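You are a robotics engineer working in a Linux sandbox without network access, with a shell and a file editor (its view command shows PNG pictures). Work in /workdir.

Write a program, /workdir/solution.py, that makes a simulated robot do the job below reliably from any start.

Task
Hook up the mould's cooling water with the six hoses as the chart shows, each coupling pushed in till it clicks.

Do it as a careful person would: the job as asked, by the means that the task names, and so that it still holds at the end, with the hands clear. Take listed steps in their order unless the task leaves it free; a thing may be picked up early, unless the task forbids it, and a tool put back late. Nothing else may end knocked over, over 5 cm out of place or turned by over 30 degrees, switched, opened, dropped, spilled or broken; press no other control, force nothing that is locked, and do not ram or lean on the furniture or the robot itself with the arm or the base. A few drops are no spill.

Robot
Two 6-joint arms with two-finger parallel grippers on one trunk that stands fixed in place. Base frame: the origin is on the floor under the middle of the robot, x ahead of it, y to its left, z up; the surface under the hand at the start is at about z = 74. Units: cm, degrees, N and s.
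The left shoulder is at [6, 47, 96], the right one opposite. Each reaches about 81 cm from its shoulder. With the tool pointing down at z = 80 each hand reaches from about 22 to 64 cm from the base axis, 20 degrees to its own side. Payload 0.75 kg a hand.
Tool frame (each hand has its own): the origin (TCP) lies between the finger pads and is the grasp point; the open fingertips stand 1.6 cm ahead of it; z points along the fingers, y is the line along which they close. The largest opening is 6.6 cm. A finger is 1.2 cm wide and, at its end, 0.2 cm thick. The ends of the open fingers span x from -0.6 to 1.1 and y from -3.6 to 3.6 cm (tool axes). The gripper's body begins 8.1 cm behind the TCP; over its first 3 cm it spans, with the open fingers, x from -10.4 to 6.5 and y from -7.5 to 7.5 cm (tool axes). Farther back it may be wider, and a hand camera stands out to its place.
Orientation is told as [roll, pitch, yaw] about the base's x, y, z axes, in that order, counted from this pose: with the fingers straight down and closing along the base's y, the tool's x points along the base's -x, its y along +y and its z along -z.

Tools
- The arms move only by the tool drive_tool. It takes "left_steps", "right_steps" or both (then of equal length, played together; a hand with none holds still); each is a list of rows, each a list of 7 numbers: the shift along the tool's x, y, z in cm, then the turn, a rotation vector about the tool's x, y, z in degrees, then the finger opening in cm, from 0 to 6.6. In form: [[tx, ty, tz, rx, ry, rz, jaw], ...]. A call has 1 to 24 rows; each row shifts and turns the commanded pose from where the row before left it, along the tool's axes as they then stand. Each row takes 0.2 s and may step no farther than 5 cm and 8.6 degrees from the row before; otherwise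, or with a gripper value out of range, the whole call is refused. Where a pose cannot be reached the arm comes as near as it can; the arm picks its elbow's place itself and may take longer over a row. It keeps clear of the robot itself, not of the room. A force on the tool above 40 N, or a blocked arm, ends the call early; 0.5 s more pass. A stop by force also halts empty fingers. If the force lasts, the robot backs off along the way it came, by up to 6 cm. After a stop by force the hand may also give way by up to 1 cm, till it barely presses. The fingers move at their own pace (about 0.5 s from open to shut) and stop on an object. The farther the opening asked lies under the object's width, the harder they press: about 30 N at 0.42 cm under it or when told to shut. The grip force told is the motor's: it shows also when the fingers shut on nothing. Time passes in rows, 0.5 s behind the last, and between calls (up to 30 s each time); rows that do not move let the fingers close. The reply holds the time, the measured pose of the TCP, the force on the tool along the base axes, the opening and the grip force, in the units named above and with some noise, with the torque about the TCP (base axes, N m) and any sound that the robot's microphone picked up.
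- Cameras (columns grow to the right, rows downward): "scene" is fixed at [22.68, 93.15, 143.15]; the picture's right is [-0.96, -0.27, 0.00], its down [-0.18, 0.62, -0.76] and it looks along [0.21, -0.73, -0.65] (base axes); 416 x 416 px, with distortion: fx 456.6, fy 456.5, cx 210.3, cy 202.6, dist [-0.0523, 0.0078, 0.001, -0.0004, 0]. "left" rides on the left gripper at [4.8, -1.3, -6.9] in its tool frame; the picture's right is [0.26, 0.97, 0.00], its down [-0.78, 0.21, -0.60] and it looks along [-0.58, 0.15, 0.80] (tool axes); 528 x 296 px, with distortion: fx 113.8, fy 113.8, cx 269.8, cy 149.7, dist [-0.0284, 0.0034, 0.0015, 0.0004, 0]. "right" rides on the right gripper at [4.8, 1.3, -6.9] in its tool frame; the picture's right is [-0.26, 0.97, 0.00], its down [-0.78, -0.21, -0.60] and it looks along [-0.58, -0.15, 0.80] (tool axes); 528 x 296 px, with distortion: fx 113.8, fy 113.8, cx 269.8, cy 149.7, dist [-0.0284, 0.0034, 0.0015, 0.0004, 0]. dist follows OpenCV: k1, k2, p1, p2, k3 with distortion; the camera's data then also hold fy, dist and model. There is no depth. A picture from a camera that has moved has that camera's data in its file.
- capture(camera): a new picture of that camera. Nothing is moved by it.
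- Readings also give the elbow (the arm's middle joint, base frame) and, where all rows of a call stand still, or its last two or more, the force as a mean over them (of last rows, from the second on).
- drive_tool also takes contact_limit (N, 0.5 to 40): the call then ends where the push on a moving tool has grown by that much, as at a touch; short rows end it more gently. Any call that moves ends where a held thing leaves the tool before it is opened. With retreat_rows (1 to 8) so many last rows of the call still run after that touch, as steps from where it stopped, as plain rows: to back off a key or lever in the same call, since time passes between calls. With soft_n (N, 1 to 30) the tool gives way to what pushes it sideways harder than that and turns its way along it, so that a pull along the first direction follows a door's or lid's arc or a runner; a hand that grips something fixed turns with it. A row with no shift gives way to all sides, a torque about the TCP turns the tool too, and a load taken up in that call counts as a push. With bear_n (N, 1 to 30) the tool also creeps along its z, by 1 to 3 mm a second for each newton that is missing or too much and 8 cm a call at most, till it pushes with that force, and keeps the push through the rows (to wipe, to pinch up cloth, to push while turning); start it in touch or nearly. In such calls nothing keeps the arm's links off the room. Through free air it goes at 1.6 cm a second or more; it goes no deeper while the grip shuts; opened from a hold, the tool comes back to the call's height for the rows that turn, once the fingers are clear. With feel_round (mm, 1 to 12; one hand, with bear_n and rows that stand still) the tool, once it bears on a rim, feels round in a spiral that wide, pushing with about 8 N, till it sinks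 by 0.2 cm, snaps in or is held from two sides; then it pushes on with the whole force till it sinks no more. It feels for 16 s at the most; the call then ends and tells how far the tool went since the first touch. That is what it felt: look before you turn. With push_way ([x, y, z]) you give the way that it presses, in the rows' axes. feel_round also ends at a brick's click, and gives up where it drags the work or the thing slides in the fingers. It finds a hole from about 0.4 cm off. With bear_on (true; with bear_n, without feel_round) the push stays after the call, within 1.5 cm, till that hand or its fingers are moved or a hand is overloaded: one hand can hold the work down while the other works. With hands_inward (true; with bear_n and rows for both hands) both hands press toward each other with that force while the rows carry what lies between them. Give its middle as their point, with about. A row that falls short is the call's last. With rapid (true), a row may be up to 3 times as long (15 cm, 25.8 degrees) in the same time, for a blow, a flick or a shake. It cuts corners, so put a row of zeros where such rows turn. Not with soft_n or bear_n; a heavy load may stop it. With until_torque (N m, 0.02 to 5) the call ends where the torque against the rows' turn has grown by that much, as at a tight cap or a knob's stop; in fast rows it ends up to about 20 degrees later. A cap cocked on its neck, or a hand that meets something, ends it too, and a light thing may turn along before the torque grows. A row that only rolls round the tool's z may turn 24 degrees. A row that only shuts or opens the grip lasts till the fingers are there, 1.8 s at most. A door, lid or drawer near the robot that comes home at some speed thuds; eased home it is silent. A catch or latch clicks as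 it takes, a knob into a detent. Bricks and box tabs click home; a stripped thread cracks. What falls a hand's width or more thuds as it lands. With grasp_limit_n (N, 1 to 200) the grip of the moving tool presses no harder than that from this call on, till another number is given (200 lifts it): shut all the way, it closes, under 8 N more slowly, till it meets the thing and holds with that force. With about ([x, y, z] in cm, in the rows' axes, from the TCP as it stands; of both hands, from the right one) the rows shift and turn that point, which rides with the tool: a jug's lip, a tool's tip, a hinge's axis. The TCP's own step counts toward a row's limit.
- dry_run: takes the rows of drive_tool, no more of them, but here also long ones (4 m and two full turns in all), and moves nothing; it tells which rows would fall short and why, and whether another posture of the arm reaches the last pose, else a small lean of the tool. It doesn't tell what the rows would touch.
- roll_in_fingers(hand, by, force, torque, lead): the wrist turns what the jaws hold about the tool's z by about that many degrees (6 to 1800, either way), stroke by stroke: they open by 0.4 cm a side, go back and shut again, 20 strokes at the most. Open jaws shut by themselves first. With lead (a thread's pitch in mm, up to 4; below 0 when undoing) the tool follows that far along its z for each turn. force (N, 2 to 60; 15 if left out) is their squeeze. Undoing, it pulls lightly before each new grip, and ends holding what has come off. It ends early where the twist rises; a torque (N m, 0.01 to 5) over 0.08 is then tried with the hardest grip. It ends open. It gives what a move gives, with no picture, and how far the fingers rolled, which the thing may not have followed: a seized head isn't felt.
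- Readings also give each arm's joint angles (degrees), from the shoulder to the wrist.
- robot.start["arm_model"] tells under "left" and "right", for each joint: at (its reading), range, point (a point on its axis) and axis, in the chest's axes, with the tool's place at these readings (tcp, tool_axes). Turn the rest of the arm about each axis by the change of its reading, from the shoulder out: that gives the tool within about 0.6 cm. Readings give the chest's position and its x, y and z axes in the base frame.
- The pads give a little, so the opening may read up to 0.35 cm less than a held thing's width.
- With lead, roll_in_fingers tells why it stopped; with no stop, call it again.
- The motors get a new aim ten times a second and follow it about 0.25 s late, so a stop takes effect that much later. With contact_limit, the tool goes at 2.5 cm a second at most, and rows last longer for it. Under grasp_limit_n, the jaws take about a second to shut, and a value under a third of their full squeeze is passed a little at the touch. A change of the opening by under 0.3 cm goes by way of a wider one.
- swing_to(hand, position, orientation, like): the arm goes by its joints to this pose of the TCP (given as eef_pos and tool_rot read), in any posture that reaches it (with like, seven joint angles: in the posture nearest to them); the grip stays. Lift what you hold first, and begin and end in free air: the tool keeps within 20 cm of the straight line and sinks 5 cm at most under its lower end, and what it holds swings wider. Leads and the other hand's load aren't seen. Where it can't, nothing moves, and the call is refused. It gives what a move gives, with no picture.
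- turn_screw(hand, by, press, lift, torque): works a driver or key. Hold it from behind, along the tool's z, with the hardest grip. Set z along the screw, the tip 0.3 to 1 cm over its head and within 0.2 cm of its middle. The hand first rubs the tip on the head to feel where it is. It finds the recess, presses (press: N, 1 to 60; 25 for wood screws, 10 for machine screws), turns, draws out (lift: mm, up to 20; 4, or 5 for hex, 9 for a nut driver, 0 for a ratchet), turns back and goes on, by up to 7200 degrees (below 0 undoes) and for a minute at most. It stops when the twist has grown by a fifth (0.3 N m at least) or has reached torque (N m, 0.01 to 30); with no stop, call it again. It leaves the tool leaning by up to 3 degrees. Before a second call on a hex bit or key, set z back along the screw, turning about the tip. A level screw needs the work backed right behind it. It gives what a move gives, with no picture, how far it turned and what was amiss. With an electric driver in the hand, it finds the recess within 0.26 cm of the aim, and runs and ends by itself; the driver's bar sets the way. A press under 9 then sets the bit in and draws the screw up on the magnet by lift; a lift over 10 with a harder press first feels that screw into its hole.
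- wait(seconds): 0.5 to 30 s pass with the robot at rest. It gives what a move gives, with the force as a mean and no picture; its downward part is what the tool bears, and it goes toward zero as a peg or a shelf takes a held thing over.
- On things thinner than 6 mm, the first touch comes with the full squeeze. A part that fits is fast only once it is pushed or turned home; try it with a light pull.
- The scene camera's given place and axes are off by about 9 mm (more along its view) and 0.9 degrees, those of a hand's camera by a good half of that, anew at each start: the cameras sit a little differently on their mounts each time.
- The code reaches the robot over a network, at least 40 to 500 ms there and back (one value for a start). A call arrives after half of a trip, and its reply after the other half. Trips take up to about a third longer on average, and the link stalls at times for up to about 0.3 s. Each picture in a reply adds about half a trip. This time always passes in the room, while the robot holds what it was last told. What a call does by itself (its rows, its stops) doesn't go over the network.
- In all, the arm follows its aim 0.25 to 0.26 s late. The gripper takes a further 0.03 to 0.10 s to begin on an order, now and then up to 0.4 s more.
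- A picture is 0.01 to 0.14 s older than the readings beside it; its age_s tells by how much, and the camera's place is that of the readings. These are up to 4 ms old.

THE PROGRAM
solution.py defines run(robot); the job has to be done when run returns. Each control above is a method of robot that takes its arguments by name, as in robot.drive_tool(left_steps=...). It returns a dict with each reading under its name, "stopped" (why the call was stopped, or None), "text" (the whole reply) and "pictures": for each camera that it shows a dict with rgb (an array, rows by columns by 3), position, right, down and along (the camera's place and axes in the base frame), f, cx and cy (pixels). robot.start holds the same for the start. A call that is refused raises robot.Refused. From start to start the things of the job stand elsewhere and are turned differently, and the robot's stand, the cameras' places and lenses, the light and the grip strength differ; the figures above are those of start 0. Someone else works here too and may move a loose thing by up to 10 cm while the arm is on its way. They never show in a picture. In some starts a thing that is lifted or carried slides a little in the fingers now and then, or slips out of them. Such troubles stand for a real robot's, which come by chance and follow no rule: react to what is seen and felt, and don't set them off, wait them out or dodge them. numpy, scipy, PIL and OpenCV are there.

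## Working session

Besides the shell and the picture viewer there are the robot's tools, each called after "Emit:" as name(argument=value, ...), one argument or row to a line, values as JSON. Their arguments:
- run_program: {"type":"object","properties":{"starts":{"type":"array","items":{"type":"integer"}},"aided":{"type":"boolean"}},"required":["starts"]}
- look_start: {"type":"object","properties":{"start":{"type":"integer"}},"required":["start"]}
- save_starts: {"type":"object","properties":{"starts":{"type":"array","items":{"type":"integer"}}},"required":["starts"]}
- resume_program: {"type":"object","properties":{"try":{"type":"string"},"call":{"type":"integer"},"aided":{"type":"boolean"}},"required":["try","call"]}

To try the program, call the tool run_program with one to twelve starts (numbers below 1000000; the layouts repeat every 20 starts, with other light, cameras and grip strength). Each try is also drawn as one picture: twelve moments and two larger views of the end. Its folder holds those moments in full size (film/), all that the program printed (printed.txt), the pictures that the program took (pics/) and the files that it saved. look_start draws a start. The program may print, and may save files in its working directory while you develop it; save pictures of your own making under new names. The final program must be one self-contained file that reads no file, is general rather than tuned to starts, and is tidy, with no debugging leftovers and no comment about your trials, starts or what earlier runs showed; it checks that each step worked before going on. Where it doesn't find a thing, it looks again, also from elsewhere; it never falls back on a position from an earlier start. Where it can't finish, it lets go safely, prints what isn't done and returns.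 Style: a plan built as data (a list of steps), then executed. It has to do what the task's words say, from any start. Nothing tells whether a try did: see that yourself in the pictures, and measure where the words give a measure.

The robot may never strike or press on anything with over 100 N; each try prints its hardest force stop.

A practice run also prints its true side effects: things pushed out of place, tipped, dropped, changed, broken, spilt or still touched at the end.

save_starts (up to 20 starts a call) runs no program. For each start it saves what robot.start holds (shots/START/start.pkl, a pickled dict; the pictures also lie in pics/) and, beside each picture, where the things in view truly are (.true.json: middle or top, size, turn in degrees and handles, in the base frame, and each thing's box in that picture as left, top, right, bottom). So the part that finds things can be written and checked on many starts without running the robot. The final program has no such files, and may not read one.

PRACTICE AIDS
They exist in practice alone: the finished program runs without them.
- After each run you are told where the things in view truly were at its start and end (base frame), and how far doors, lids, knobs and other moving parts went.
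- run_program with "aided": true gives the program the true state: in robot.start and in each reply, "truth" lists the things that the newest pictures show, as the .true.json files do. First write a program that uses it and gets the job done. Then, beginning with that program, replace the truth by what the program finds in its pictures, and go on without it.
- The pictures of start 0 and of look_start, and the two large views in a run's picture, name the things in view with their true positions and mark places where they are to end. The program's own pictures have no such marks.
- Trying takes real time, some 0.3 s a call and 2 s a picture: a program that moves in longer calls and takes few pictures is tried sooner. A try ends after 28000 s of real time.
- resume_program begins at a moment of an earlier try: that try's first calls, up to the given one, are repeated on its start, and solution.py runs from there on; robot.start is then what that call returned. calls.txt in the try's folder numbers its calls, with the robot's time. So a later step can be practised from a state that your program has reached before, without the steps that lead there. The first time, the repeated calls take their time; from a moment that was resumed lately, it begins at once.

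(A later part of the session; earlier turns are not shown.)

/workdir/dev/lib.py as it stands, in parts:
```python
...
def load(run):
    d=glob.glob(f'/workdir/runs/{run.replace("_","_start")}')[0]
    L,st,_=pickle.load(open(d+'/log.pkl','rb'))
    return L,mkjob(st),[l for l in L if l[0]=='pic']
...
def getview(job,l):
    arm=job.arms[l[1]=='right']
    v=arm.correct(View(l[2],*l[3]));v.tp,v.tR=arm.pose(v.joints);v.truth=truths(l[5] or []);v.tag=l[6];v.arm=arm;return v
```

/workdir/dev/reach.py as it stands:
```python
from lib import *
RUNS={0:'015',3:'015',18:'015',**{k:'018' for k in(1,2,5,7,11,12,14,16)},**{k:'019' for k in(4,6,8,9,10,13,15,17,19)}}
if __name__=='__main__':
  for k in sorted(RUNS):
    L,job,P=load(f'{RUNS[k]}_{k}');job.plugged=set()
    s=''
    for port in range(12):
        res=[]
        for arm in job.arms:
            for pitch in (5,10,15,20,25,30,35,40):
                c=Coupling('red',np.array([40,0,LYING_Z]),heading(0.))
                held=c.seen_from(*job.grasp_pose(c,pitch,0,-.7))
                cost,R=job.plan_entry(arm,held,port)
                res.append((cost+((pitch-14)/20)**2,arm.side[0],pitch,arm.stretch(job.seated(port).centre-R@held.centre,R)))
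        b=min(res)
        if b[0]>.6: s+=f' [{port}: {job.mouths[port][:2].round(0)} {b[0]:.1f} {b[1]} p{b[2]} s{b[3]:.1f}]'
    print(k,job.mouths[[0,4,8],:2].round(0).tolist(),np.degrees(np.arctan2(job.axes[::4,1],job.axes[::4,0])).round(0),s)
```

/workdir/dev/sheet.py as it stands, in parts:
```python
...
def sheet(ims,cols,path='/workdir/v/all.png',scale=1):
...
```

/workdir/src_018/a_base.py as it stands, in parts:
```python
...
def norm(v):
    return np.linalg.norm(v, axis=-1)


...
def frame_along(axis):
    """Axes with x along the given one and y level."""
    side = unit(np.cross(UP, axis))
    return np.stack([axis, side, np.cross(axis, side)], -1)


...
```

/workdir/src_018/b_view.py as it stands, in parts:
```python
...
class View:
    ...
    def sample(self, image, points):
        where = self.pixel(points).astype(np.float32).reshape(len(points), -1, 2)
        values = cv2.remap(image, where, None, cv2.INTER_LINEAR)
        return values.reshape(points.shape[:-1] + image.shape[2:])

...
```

View /workdir/v/all.png

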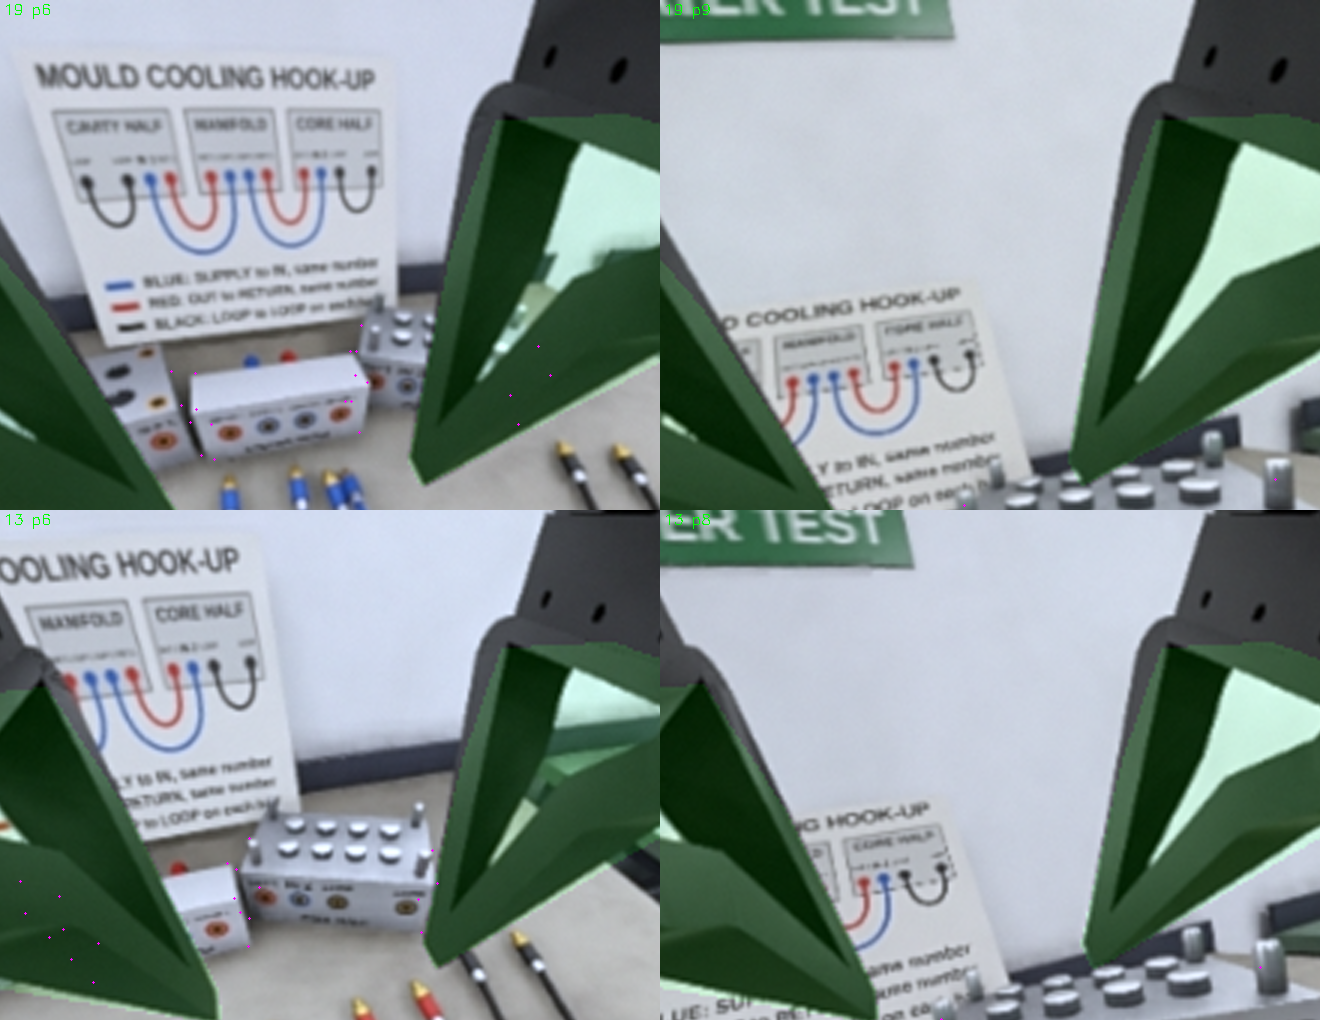

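```bash
cd /workdir/dev && cat > t31.py <<'E'
from reach import *
for k in (19,13,2):
    L,job,P=load(f'{RUNS[k]}_{k}')
    seen={}
    for l in P:
        for t in l[5] or []:
            if 'hose' not in t['name']: seen.setdefault(t['name']+str(np.round(t.get('centre',0))),t)
    for n,t in seen.items():
        if k==19 or 'mani' in n: print(k,{a:b for a,b in t.items() if a not in('box','boxes')})
    print(job.mouths[[4,7,8,11]])
E
python3 t31.py | cut -c1-220; head -c 1500 /workdir/shots/19/pics/000_scene.true.json
```

```text
[[ 53.04  -9.51  78.2 ]
 [ 52.93 -22.11  78.2 ]
 [ 57.51 -28.17  78.2 ]
 [ 50.16 -43.5   78.2 ]]
[[ 52.67   6.2   78.2 ]
 [ 52.62  -6.4   78.2 ]
 [ 56.11 -12.69  78.2 ]
 [ 49.29 -28.26  78.2 ]]
[[ 58.22  -8.97  78.2 ]
 [ 58.3  -21.57  78.2 ]
 [ 60.88 -29.91  78.2 ]
 [ 57.12 -46.49  78.2 ]]
{"time_s": 0.0, "things": [{"name": "black hose", "centre": [42.8, 31.9, 74.6], "corners": [[38.6, 30.0, 74.4], [47.9, 27.0, 74.9], [49.6, 34.0, 74.9], [40.0, 35.6, 74.4]], "top_z": 74.9, "box": [65, 306, 112, 353]}, {"name": "hose coupling", "centre": [52.3, 33.3, 74.9], "size": [1.8, 1.8, 6.0], "yaw": -104.0, "tilt": 90, "foot_top_z": [74.0, 75.8], "box": [52, 308, 68, 327]}, {"name": "hose coupling", "centre": [50.6, 26.3, 74.9], "size": [1.8, 1.8, 6.0], "yaw": -104.0, "tilt": 90, "foot_top_z": [74.0, 75.8], "box": [76, 291, 93, 309]}, {"name": "red hose", "centre": [30.9, 2.5, 74.6], "corners": [[26.2, 5.0, 74.4], [26.2, 0.1, 74.4], [37.8, -1.1, 74.9], [37.8, 6.1, 74.9]], "top_z": 74.9, "box": [188, 246, 223, 288]}, {"name": "hose coupling", "centre": [40.6, 6.1, 74.9], "size": [1.8, 1.8, 6.0], "yaw": -90.0, "tilt": 90, "foot_top_z": [74.0, 75.8]}, {"name": "hose coupling", "centre": [40.6, -1.1, 74.9], "size": [1.8, 1.8, 6.0], "yaw": -90.0, "tilt": 90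, "foot_top_z": [74.0, 75.8], "box": [177, 238, 189, 250]}, {"name": "blue hose", "centre": [34.5, -10.6, 74.6], "corners": [[27.5, -12.8, 74.5], [43.5, -14.7, 74.9], [43.8, -7.5, 74.9], [27.7, -7.8, 74.5]], "top_z": 74.9, "box": [183, 205, 244, 250]}, {"name": "hose coupling", "centre": [46.6, -7.6, 74.9], "size": [1.8, 1.8, 6.0], "yaw": -93.0, "tilt": 90, "foot_top_z": [74.0, 75.8], "box": [177, 216, 185, 224]}, {"name": "hose coupling", "centre": [46.3, -14.8, 74.9], "size": [1.8, 1.8, 6.0], "yaw": -93.0, "tilt": 90, "foo
```

```bash
cd /workdir && python3 -c "
import json,glob
for k in (19,13,2):
  S={}
  for f in glob.glob(f'/workdir/shots/{k}/pics/*.true.json'):
    for t in json.load(open(f))['things']:
      if 'hose' not in t['name']: S[t['name']]={a:b for a,b in t.items() if a not in('box',)}
  for v in S.values(): print(k,v)
" | cut -c1-220; cd dev; cat > t32.py <<'E'
from reach import *
ims=[]
for k,n in ((19,7),(19,8),(13,7),(2,7)):
    L,job,P=load(f'{RUNS[k]}_{k}')
    v=getview(job,P[n]);print(v.p)
    for first,ln in ((4,12.6),(8,17)):
        F=frame_along(job.axes[first])
        ys,zs=np.meshgrid(np.arange(5,-22,-.05),np.arange(8,-5,-.05))
        im=np.clip(v.sample(v.rgb,job.mouths[first]+np.stack([0*ys+.0,ys,zs],-1)@F.T)*165,0,255).astype(np.uint8)
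        for y in (3,2,-ln-2,-ln-3): im[::6,int((5-y)/.05)]=(255,0,255)
        for z in (3,4,-4.2): im[int((8-z)/.05),::6]=(255,0,255)
        ims.append(im)
sheet(ims,2)
E
python3 t32.py
```

```text
[32.95 -5.94 95.64]
[ 37.26 -11.89  89.64]
[31.54 -4.92 95.52]
[31.47 -4.95 96.37]
```

View /workdir/v/all.png

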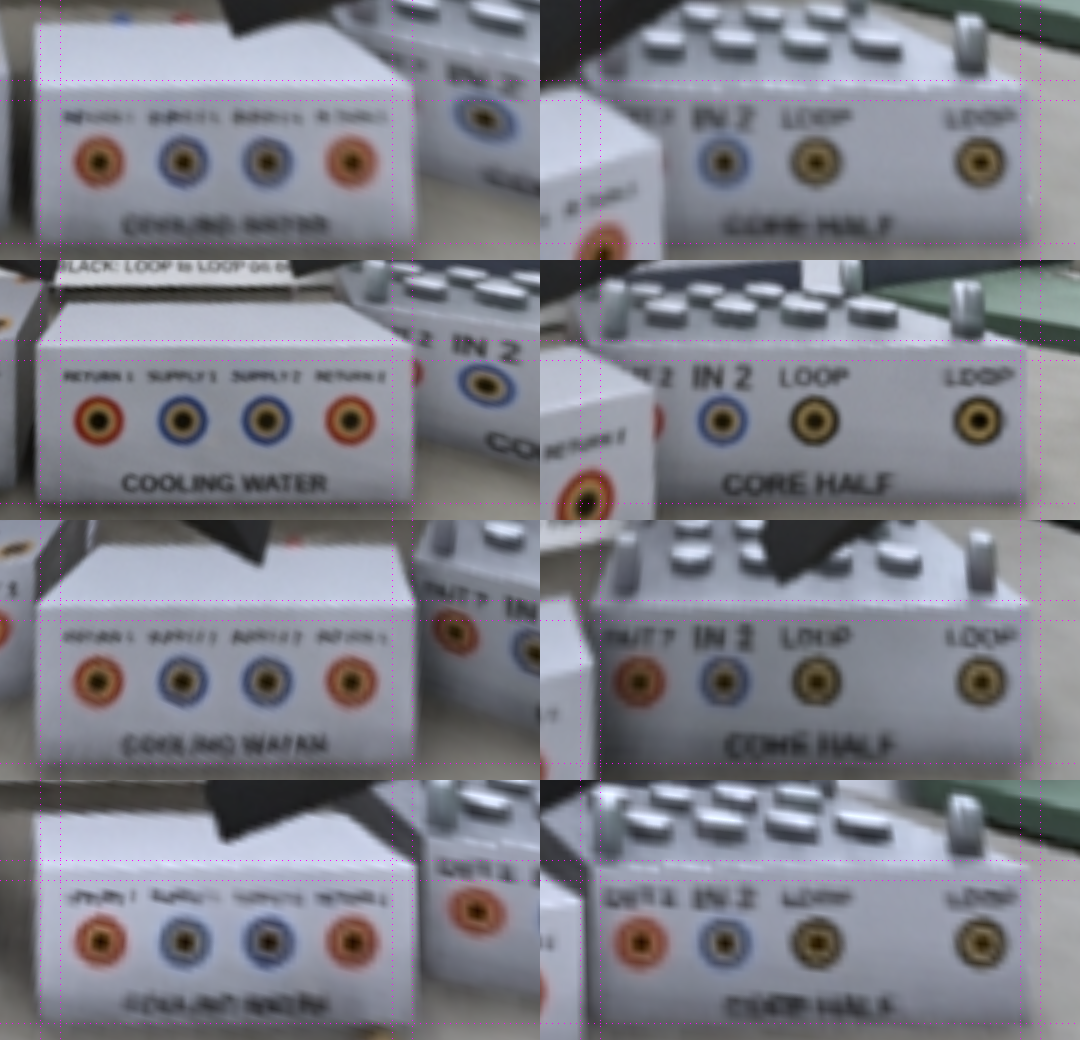

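```bash
cd /workdir/dev && python3 sum.py 018_1 018_5 018_7 018_11 018_12 018_14 018_16 | cut -c1-190; python3 land.py red 018_{1,2,5,7,11,12,14,16} 015_{0,3,18} | head -40
```

```text
## 018_1
51 c24 p10 L1 >6 r k2.9 p20 r6 h18 h18 P26@1.4!
95 c52 p15 L1 >9 r k0.0 p15 down[0.01, 0.37, 0.24] h15 h14 P23@1.3!
142 c81 p20 L1 >2 l k0.0 p15 down[0.03, -0.4, 0.26] h17 h17 P23@1.4!
182 c107 p25 L1 >5 l k0.3 p20 h23 h23 P23@1.4!
231 c138 p32 L3 >3 l k0.0 p15 h16 h17 P23@1.1!
272 c164 p37 L1 >4 l k0.1 p20 h22 h22 P23@1.2!
312 c191 p42 L1 >1 l k0.0 p15 h15 h15 P23@1.4!
356 c219 p47 L1 >0 l k0.3 p15 h15 h15 P19@1.3!
399 c246 p52 L1 >8 r k0.0 p15 h16 h16 P26@1.3!
441 c273 p57 L1 >7 r k0.1 p15 h17 h17 P14@-0.1 h16 h16 P14@-0.1 h16 h16 P26@1.6!
517 c324 p66 L1 >10 r k0.0 p15 h15 h14 P19@1.3!
557 c350 p71 L1 >11 r k1.4 p20 h25 h25 P23@1.3! L 0
## 018_5
53 c25 p10 L1 >5 r k0.1 p15 down[-0.29, 0.16, 0.55] h19 h19 P26@1.6!
105 c56 p15 L1 >2 l k2.2 p15 h16 h16 P23@1.2!
153 c88 p22 L3 >6 r k1.9 p15 down[-0.21, 0.13, 0.31] h3 h4 P26@1.6!
215 c128 p32 L6 >9 r NO-hover(p33) FAIL
243 c142 p39 L6 >9 r k23.0 p-20 r30 Xc145<stopped in row 6 (right hand): for> NO-near(p41) FAIL
276 c159 p47 L6 >9 r NO-hover(p48) FAIL
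314 c178 p56 L8 >9 r NO-hover(p57) FAIL
333 c185 p58 L1 >3 l k0.0 p15 h16 h17 P19@1.3!
370 c212 p64 L2 >4 l k3.5 p30 down[-0.82, -0.4, 1.05] w0.82 FAIL
410 c233 p70 L4 >4 l NO-hover(p71) FAIL
468 c262 p82 L11 >1 l k0.0 p15 h15 h15 P23@1.4!
507 c291 p87 L1 >0 l k0.3 p15 h15 h14 P19@1.2!
549 c320 p92 L1 >7 r k0.0 p15 Xc326<stopped in row 4 (right hand): for> down[-0.12, 0.16, 0.59] h17 h18 P23@1.6!
584 c346 p97 L1 >8 r k0.1 p20 down[-0.07, 0.0, 0.43] h24 h24 P23@1.6!
621 c374 p102 L1 >10 r k0.0 p15 down[-0.01, 0.05, 0.6] h17 h17 P14@0.2 h16 h16 P23@1.8!
673 c414 p109 L1 >11 r k1.8 p25 h24?0.60 h24?0.64 P23@1.6! L 0
## 018_7
46 c24 p10 L1 >2 l k0.1 p20 h20 h20 P26@2.0!
91 c54 p15 L1 >5 r k0.6 p20 r6 h19 h19 P26@2.8 RG1.12 P26@1.5!
145 c96 p21 L1 >9 r k0.0 p15 h17 h16 P26@2.5!
183 c125 p26 L1 >6 r k0.1 p15 h17 h17 P23@1.5!
222 c152 p31 L1 >3 l k0.2 p20 h20 h20 P23@1.5!
265 c183 p38 L3 >4 r k1.1 p25 r6 h19 h18 P14@1.0 Xc204<stopped in row 1 (right hand): hel> P19@2.7 RG1.1 P28@1.0 RG1.09 P19@1.1 PULL -2.19 [11.5 12.4 -3.9] w1.09 TIP [56.7  -3.05 77.36] y1 F
329 c237 p45 L1 >4 r k1.2 p25 r6 h29 h30 P14@-0.2 h29 h29 P14@-0.2 h29 h28 P23@1.9 RG1.12 P23@1.4 Xc294<stopped in row 1 (right hand): for> P26@1.6! Xc295<stopped in row 1 (right hand): for>
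410 c302 p55 L1 >1 l k0.0 p15 h15 h15 P23@1.7!
448 c331 p60 L1 >0 l k0.0 p15 h8 h7 P26@2.2 RG1.12 P7@1.2!
496 c368 p66 L1 >8 r k0.0 p15 h17 h17 P26@2.0!
534 c397 p71 L1 >7 r k2.0 p30 r20 h24 h23 P23@2.9 Xc418<stopped in row 1 (right hand): hel> RG1.11 P28@1.2 RG1.12 P23@1.5!
595 c449 p78 L1 >10 r k0.0 p15 h16 h15 P23@2.3 RG1.13 P7@1.3!
638 c484 p84 L1 >11 r k2.8 p25 h24 h24 P23@1.4! L 0
## 018_11
47 c24 p10 L1 >9 r k0.0 p15 h13 h12 P28@0.9 RG1.09 P28@1.1 RG1.1 P28@1.1 PULL -1.67 [10.2  5.1 -5.2] w1.1 TIP [ 58.2  -24.48  77.31]  FAIL
120 c86 p18 L2 >9 r k0.0 p15 h18 h16 P23@1.3!
160 c115 p23 L1 >6 r k0.3 p20 h19 h19 P23@1.3!
202 c146 p30 L3 >2 r k4.5 p15 s-2.65 w1.08 FAIL
246 c170 p38 L6 >5 l k2.2 p25 h19 E9.26 FAIL
269 c184 p42 L1 >2 l k1.4 p20 r-20 w1.58 Xc192<stopped in row 12 (left hand): hel> FAIL
297 c198 p45 L1 >2 l k3.6 p30 r-12 w1.55 h11 h11 P19@2.0 Xc219<stopped in row 1 (left hand): held> RG1.06 P28@1.1 RG1.1 P28@1.0 PULL -1.53 [ 7.6 -7.  -3.6] w1.09 TIP [53.33 13.68 77.75] y- F
370 c254 p52 L1 >3 l k0.0 p15 h17 h17 P26@1.2!
405 c281 p57 L1 >4 l k1.6 p30 h28 E2.79 h28 E2.55 P14@-0.2 h28 E2.30 h28 E3.16 P14@-0.1 h28 h28 E3.21 P26@1.4!
470 c333 p66 L1 >1 l k0.1 p20 h20 h21 P23@1.3!
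505 c360 p71 L1 >0 l k0.3 p15 h20 h19 P23@1.4!
542 c387 p76 L1 >8 r k0.0 p15 h18 h18 P19@1.1!
577 c413 p81 L1 >7 r k0.1 p15 h17 h18 P23@1.1!
613 c440 p86 L1 >10 r k0.0 p15 h16 h16 P19@1.4!
646 c465 p91 L1 >11 r k1.9 p20 h20 h21 P23@1.3! L 0
## 018_12
47 c24 p10 L1 >5 r k0.2 p20 h21 h21 P19@1.3!
84 c50 p15 L1 >2 l k6.5 p30 s0.10 down[0.08, -0.46, 0.28] h32 h32,?0.54 FAIL
114 c68 p20 L1 >2 l k0.5 p15 r-6 h15 h16 P23@1.5!
176 c108 p30 L6 >6 r k0.8 p20 down[0.07, 0.13, 0.67] Xc116<stopped in row 7 (right hand): arm> Xc117<stopped in row 7 (right hand): for> h9?0.29,?0.15 FAIL
208 c126 p35 L2 >6 r k0.5 p20 r6 h-17,?0.28 E37.12 FAIL
256 c148 p41 L3 >6 r k3.1 p15 h10 h10 P26@1.9!
297 c177 p46 L1 >9 r k0.0 p15 h17 h17 P26@2.2!
343 c208 p51 L1 >3 l k0.4 p20 h22 h22 P26@1.4!
388 c240 p58 L3 >4 r k3.2 p30 r20 s-1.20 w0.00 FAIL
404 c251 p61 L1 >4 r k2.0 p30 r6 h34 h34 P23@1.2!
446 c281 p66 L1 >1 l k0.0 p15 h16 h16 P23@1.5!
480 c307 p71 L1 >0 l k0.0 p15 h15 h16 P26@1.5!
522 c338 p76 L1 >8 r k0.0 p15 h17 h17 P19@1.4!
561 c366 p81 L1 >7 r k0.0 p15 h15 h15 P23@1.4!
597 c393 p86 L1 >10 r k0.0 p15 h14 h14 P23@1.6!
632 c420 p91 L1 >11 r k2.4 p20 h19 h18 P19@1.2! L 0
## 018_14
51 c24 p10 L1 >9 r k0.8 p10 r12 NO-near(p12) FAIL
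64 c31 p13 L1 >9 r k0.8 p15 r12 NO-near(p15) FAIL
75 c38 p16 L1 >6 r k7.9 p15 r30 NO-near(p18) FAIL
89 c45 p19 L1 >6 r k8.4 p10 r30 s-2.65 NO-near(p21) FAIL
108 c53 p22 L1 >2 l k4.4 p20 r-20 h19 h19 P14@-0.1 h14 h14 P26@1.8!
174 c94 p29 L1 >5 l k3.9 p30 h30 h30 P23@1.3!
215 c120 p34 L1 >3 l k0.1 p15 h16 h17 P23@1.3!
256 c146 p39 L1 >4 l k2.5 p30 r-20 h31 h31 P23@1.3!
298 c173 p44 L1 >1 l k1.8 p10 r-12 h10 h10 P23@1.4!
338 c199 p49 L1 >0 l k0.0 p15 h15 h15 P19@1.3!
379 c225 p54 L1 >8 r k0.0 p15 h17 h17 P23@1.2!
421 c252 p59 L1 >7 r k0.3 p25 h27 h26 P23@1.1!
462 c279 p64 L1 >10 r k0.0 p15 h14 h14?0.63 P23@1.4!
504 c307 p69 L1 >11 r k1.5 p15 h16?0.58 h17?0.62 P23@1.2! L 0
## 018_16
50 c24 p10 L1 >5 r k0.8 p15 h14 h14 P26@1.3!
91 c51 p15 L1 >2 r k2.3 p30 r6 h28 h29 P23@1.4!
130 c77 p20 L1 >6 r k0.0 p15 h16 h16 P23@1.2!
173 c105 p25 L1 >9 r k0.0 p15 h17 h17 P26@1.2!
218 c134 p30 L1 >3 l k1.3 p20 h21 h21 P19@1.2!
260 c161 p36 L2 >4 r k1.2 p15 r-6 h8 h8 P23@1.4!
319 c193 p41 L1 >1 l k0.7 p15 h16 h16 P23@1.2!
360 c220 p46 L1 >0 l k0.0 p15 h17 h17 P23@1.4!
406 c250 p51 L1 >7 r k1.8 p15 down[0.11, 0.17, 0.31] w1.33 FAIL
434 c265 p54 L1 >7 r k2.8 p15 h14 h15 P26@1.3!
476 c293 p59 L1 >8 r k2.5 p30 r-12 h30 h30 P26@1.2!
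518 c321 p64 L1 >10 r k0.0 p15 h16 h16 P19@1.3!
558 c348 p69 L1 >11 r k2.6 p20 h18 h17?0.64 P23@1.3! L 0
018_1 red 3>4 [-3.9 9.2 0.0] y13 r-2 nb4.1 face6.3 | 8>7 [-4.3 9.6 -0.1] y14 r-2 nb4.7 face5.5
018_2 red 4>3 [-2.3 7.9 -0.1] y7 r-2 nb2.4 face6.1 | 8>7 [-8.8 12.1 0.2] y44 r-6 nb-1.2 face3.3
018_5 red 3>4 [-7.7 -5.1 -0.3] y-42 r-4 nb19.4 face6.5 | 7>8 [-3.3 9.2 -0.0] y12 r-7 face5.7
018_7 red 3>4 [-2.8 8.2 0.3] y7 r-7 nb3.3 face8.0 | 8>7 [-2.3 8.0 -0.0] y5 r-5 nb2.4 face6.0
018_11 red 3>4 [-2.5 7.0 0.4] y4 r-7 face8.8 | 8>7 [-4.5 10.4 -0.0] y20 r-2 nb4.2 face6.6
018_12 red 3>4 [-3.3 8.7 0.4] y9 r-7 nb3.3 face5.8 | 8>7 [-3.3 8.4 0.3] y7 r-7 nb5.3 face3.2
018_14 red 3>4 [-2.8 8.8 0.2] y10 r-4 nb4.2 face4.7 | 8>7 [-3.0 9.9 0.3] y15 r-3 face4.4
018_16 red 3>4 [-15.3 -0.3 1.3] y-149 r-15 nb11.5 face16.1 | 7>8 [-2.2 7.5 0.3] y4 r-4 nb3.1 face5.7
015_0 red 3>4 [-7.3 -5.9 3.8] y-75 r9 nb17.9 face3.8 | 8>7 [-7.8 5.6 -1.3] y-45 r49 nb4.3 face1.2
015_3 red 3>4 [-5.5 8.7 0.3] y16 r-4 face3.3 | 8>7 [-1.8 3.9 0.4] y-16 r-10 face2.6
015_18 red 3>4 [-9.3 -4.4 -0.2] y-50 r-5 nb17.4 face13.1 | 8>7 [-13.2 -4.7 1.7] y-117 r-17 nb15.6 face14.9
```

```bash
cd /workdir/dev && cat > top.py <<'E'
from reach import *
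def topview(job,views,s=3.2,yc=None,half=64,x0=14,x1=70):
    yc=job.mouths[5:7,1].mean() if yc is None else yc
    ys,xs=np.meshgrid(np.arange(yc+half,yc-half,-1/s),np.arange(x1,x0,-1/s))
    W=np.stack([xs,ys,0*xs+74.6],-1);best=np.zeros(xs.shape);im=np.zeros(W.shape)
    for v in views:
        w=(v.sample(v.free,W)>.99)/norm(W-v.p);m=w>best;im[m]=v.sample(v.rgb,W)[m];best=np.maximum(best,w)
    im=np.clip(im*165,0,255).astype(np.uint8)
    px=lambda p:(int((yc+half-p[1])*s),int((x1-p[0])*s))
    for m,a in zip(job.mouths,job.axes): cv2.line(im,px(m),px(m-3*a),(255,0,255),1)
    cv2.circle(im,px([x0+1,0]),3,(0,255,0),-1)
    return im,px
if __name__=='__main__':
    ims=[]
    for k in sorted(RUNS):
        L,job,P=load(f'{RUNS[k]}_{k}')
        im,px=topview(job,[getview(job,P[n]) for n in (0,1,5,6)])
        cv2.putText(im,str(k),(3,14),0,.5,(0,255,0));ims.append(im)
    sheet(ims,4)
E
python3 top.py
```

```text
(no output)
```

View /workdir/v/all.png

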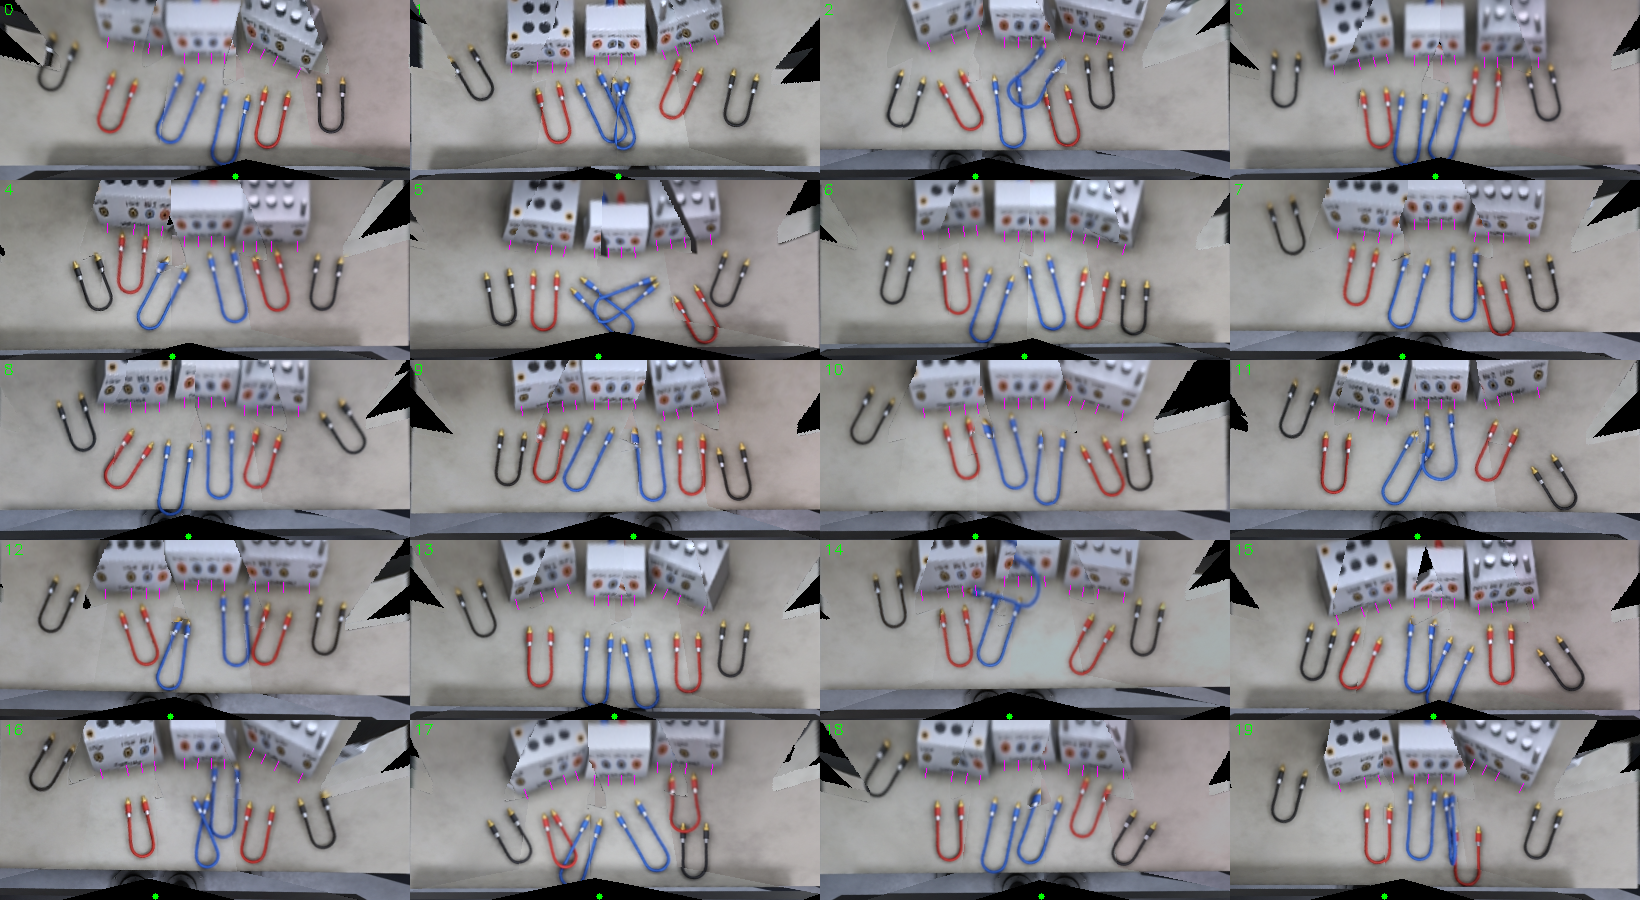

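```bash
cd /workdir/dev && cat > t33.py <<'E'
from reach import *
s=''
for k in sorted(RUNS):
    L,job,P=load(f'{RUNS[k]}_{k}');M,A=job.mouths,job.axes
    s+=f'\n{k:2d}'
    for a,b in((3,4),(4,3),(7,8),(8,7)):
        F=frame_along(A[a]);sg=np.sign(a-b)
        free=M[a]-5.3*A[a]+sg*8.5*F[:,1]
        n=2*b-a;loc=(free-M[n])@frame_along(A[n])
        s+=f' | {a}>{b} nb{-sg*loc[1]:4.1f} f{-loc[0]-3.7:4.1f}'
    for a,b in((5,3),(6,8)):
        F=frame_along(A[a]);sg=np.sign(a-b)
        loc=(M[a]-7*A[a]+sg*13*F[:,1]-M[b])@frame_along(A[b])
        s+=f' | blue{a} nb{sg*loc[1]:4.1f}'
print(s)
E
python3 t33.py;python3 land.py blue 018_{1,2,5,7,11,12,14,16} 015_{0,3,18}
```

```text
 0 | 3>4 nb 3.4 f 0.2 | 4>3 nb 3.7 f 4.3 | 7>8 nb 0.4 f 3.9 | 8>7 nb 2.9 f-6.1 | blue5 nb 0.5 | blue6 nb 4.8
 1 | 3>4 nb 4.8 f 4.1 | 4>3 nb 4.7 f-0.7 | 7>8 nb 6.0 f 2.5 | 8>7 nb 6.0 f 2.5 | blue5 nb-0.3 | blue6 nb-2.0
 2 | 3>4 nb 2.6 f-5.4 | 4>3 nb 0.9 f 5.0 | 7>8 nb 2.3 f 3.9 | 8>7 nb 3.1 f-3.0 | blue5 nb 4.1 | blue6 nb 2.6
 3 | 3>4 nb 3.7 f-0.5 | 4>3 nb 3.5 f 2.0 | 7>8 nb 4.8 f 0.8 | 8>7 nb 4.8 f 2.4 | blue5 nb 1.4 | blue6 nb-0.3
 4 | 3>4 nb 3.0 f-1.2 | 4>3 nb 3.2 f 5.0 | 7>8 nb 1.4 f-0.1 | 8>7 nb 1.4 f 3.3 | blue5 nb 1.2 | blue6 nb 3.1
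 5 | 3>4 nb 5.6 f 2.0 | 4>3 nb 5.6 f 2.0 | 7>8 nb 3.3 f 3.9 | 8>7 nb 3.1 f 0.3 | blue5 nb-1.3 | blue6 nb 1.0
 6 | 3>4 nb 4.0 f-1.0 | 4>3 nb 3.8 f 3.5 | 7>8 nb 2.9 f 1.7 | 8>7 nb 3.3 f-1.0 | blue5 nb 0.9 | blue6 nb 2.0
 7 | 3>4 nb 3.2 f 6.8 | 4>3 nb 2.7 f-2.7 | 7>8 nb 2.0 f-2.5 | 8>7 nb 1.9 f 5.3 | blue5 nb 1.6 | blue6 nb 2.6
 8 | 3>4 nb 3.7 f 2.9 | 4>3 nb 3.7 f 0.2 | 7>8 nb 1.7 f-1.1 | 8>7 nb 1.6 f 3.9 | blue5 nb 0.9 | blue6 nb 2.9
 9 | 3>4 nb 1.2 f 0.8 | 4>3 nb 1.2 f 1.2 | 7>8 nb 4.8 f-2.3 | 8>7 nb 5.3 f 6.5 | blue5 nb 3.5 | blue6 nb-0.5
10 | 3>4 nb 3.7 f 2.5 | 4>3 nb 3.8 f 0.0 | 7>8 nb 2.4 f 2.0 | 8>7 nb 2.8 f-1.5 | blue5 nb 0.9 | blue6 nb 2.6
11 | 3>4 nb 5.2 f 8.2 | 4>3 nb 4.1 f-3.3 | 7>8 nb 6.0 f 1.3 | 8>7 nb 6.2 f 3.3 | blue5 nb 0.1 | blue6 nb-1.9
12 | 3>4 nb 3.4 f 4.1 | 4>3 nb 3.5 f-1.1 | 7>8 nb 5.1 f 1.5 | 8>7 nb 5.1 f 1.5 | blue5 nb 1.1 | blue6 nb-0.6
13 | 3>4 nb 3.0 f-4.6 | 4>3 nb 1.6 f 4.7 | 7>8 nb-1.3 f 3.5 | 8>7 nb 0.6 f-5.7 | blue5 nb 3.3 | blue6 nb 6.5
14 | 3>4 nb 4.3 f 3.6 | 4>3 nb 4.5 f-1.1 | 7>8 nb 3.4 f-1.3 | 8>7 nb 3.1 f 3.2 | blue5 nb 0.2 | blue6 nb 1.4
15 | 3>4 nb 2.8 f-0.6 | 4>3 nb 2.5 f 0.9 | 7>8 nb 3.4 f-0.4 | 8>7 nb 3.7 f 4.7 | blue5 nb 2.4 | blue6 nb 0.9
16 | 3>4 nb 4.4 f 1.1 | 4>3 nb 4.4 f 0.8 | 7>8 nb 0.8 f 4.2 | 8>7 nb 3.2 f-6.0 | blue5 nb 0.4 | blue6 nb 4.4
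17 | 3>4 nb 0.3 f-2.8 | 4>3 nb-0.4 f 1.7 | 7>8 nb 2.5 f 5.5 | 8>7 nb 2.7 f-2.8 | blue5 nb 5.5 | blue6 nb 2.1
18 | 3>4 nb 4.1 f 7.2 | 4>3 nb 3.4 f-2.8 | 7>8 nb 3.1 f 0.1 | 8>7 nb 3.0 f 2.3 | blue5 nb 0.8 | blue6 nb 1.5
19 | 3>4 nb 1.9 f-0.5 | 4>3 nb 1.7 f 1.7 | 7>8 nb-2.3 f 4.2 | 8>7 nb 0.3 f-7.1 | blue5 nb 3.1 | blue6 nb 7.5
018_1 blue 6>9 [-3.8 10.7 0.0] y20 r1 face4.2 | 2>5 [-6.4 13.4 0.2] y29 r-5 nb8.3 face8.9
018_2 blue 6>9 [-5.5 11.7 0.2] y25 r-3 face8.0 | 5>2 [-5.9 12.8 0.1] y27 r-2 face9.2
018_5 blue 5>2 [-8.1 15.4 0.3] y39 r-3 face8.8 | 6>9 [-3.9 2.6 5.3] y98 r10 face5.1
018_7 blue 2>5 [-6.1 13.8 0.3] y31 r-3 face11.3 | 9>6 [-5.6 13.0 -0.3] y28 r-1 nb5.7 face9.3
018_11 blue 9>6 [-8.2 14.7 0.4] y35 r-10 face10.2
018_12 blue 5>2 [-14.3 6.4 0.5] y-21 r-6 face11.7 | 6>9 [-14.8 12.2 0.2] y64 r-2 face14.7
018_14 blue 2>5 [-4.9 11.9 0.2] y23 r-3 face7.0
018_16 blue 5>2 [-4.8 11.9 0.1] y24 r0 face4.1 | 6>9 [-4.0 10.6 0.2] y16 r-4 face7.7
015_0 blue 5>2 [-3.8 10.4 0.3] y16 r-3 face6.2 | 6>9 [-5.7 12.5 0.3] y29 r-3 face8.1
015_18 blue 6>9 [-6.4 13.3 0.6] y32 r-5 face4.9 | 5>2 [-7.1 12.6 0.1] y32 r-1 face2.7
```

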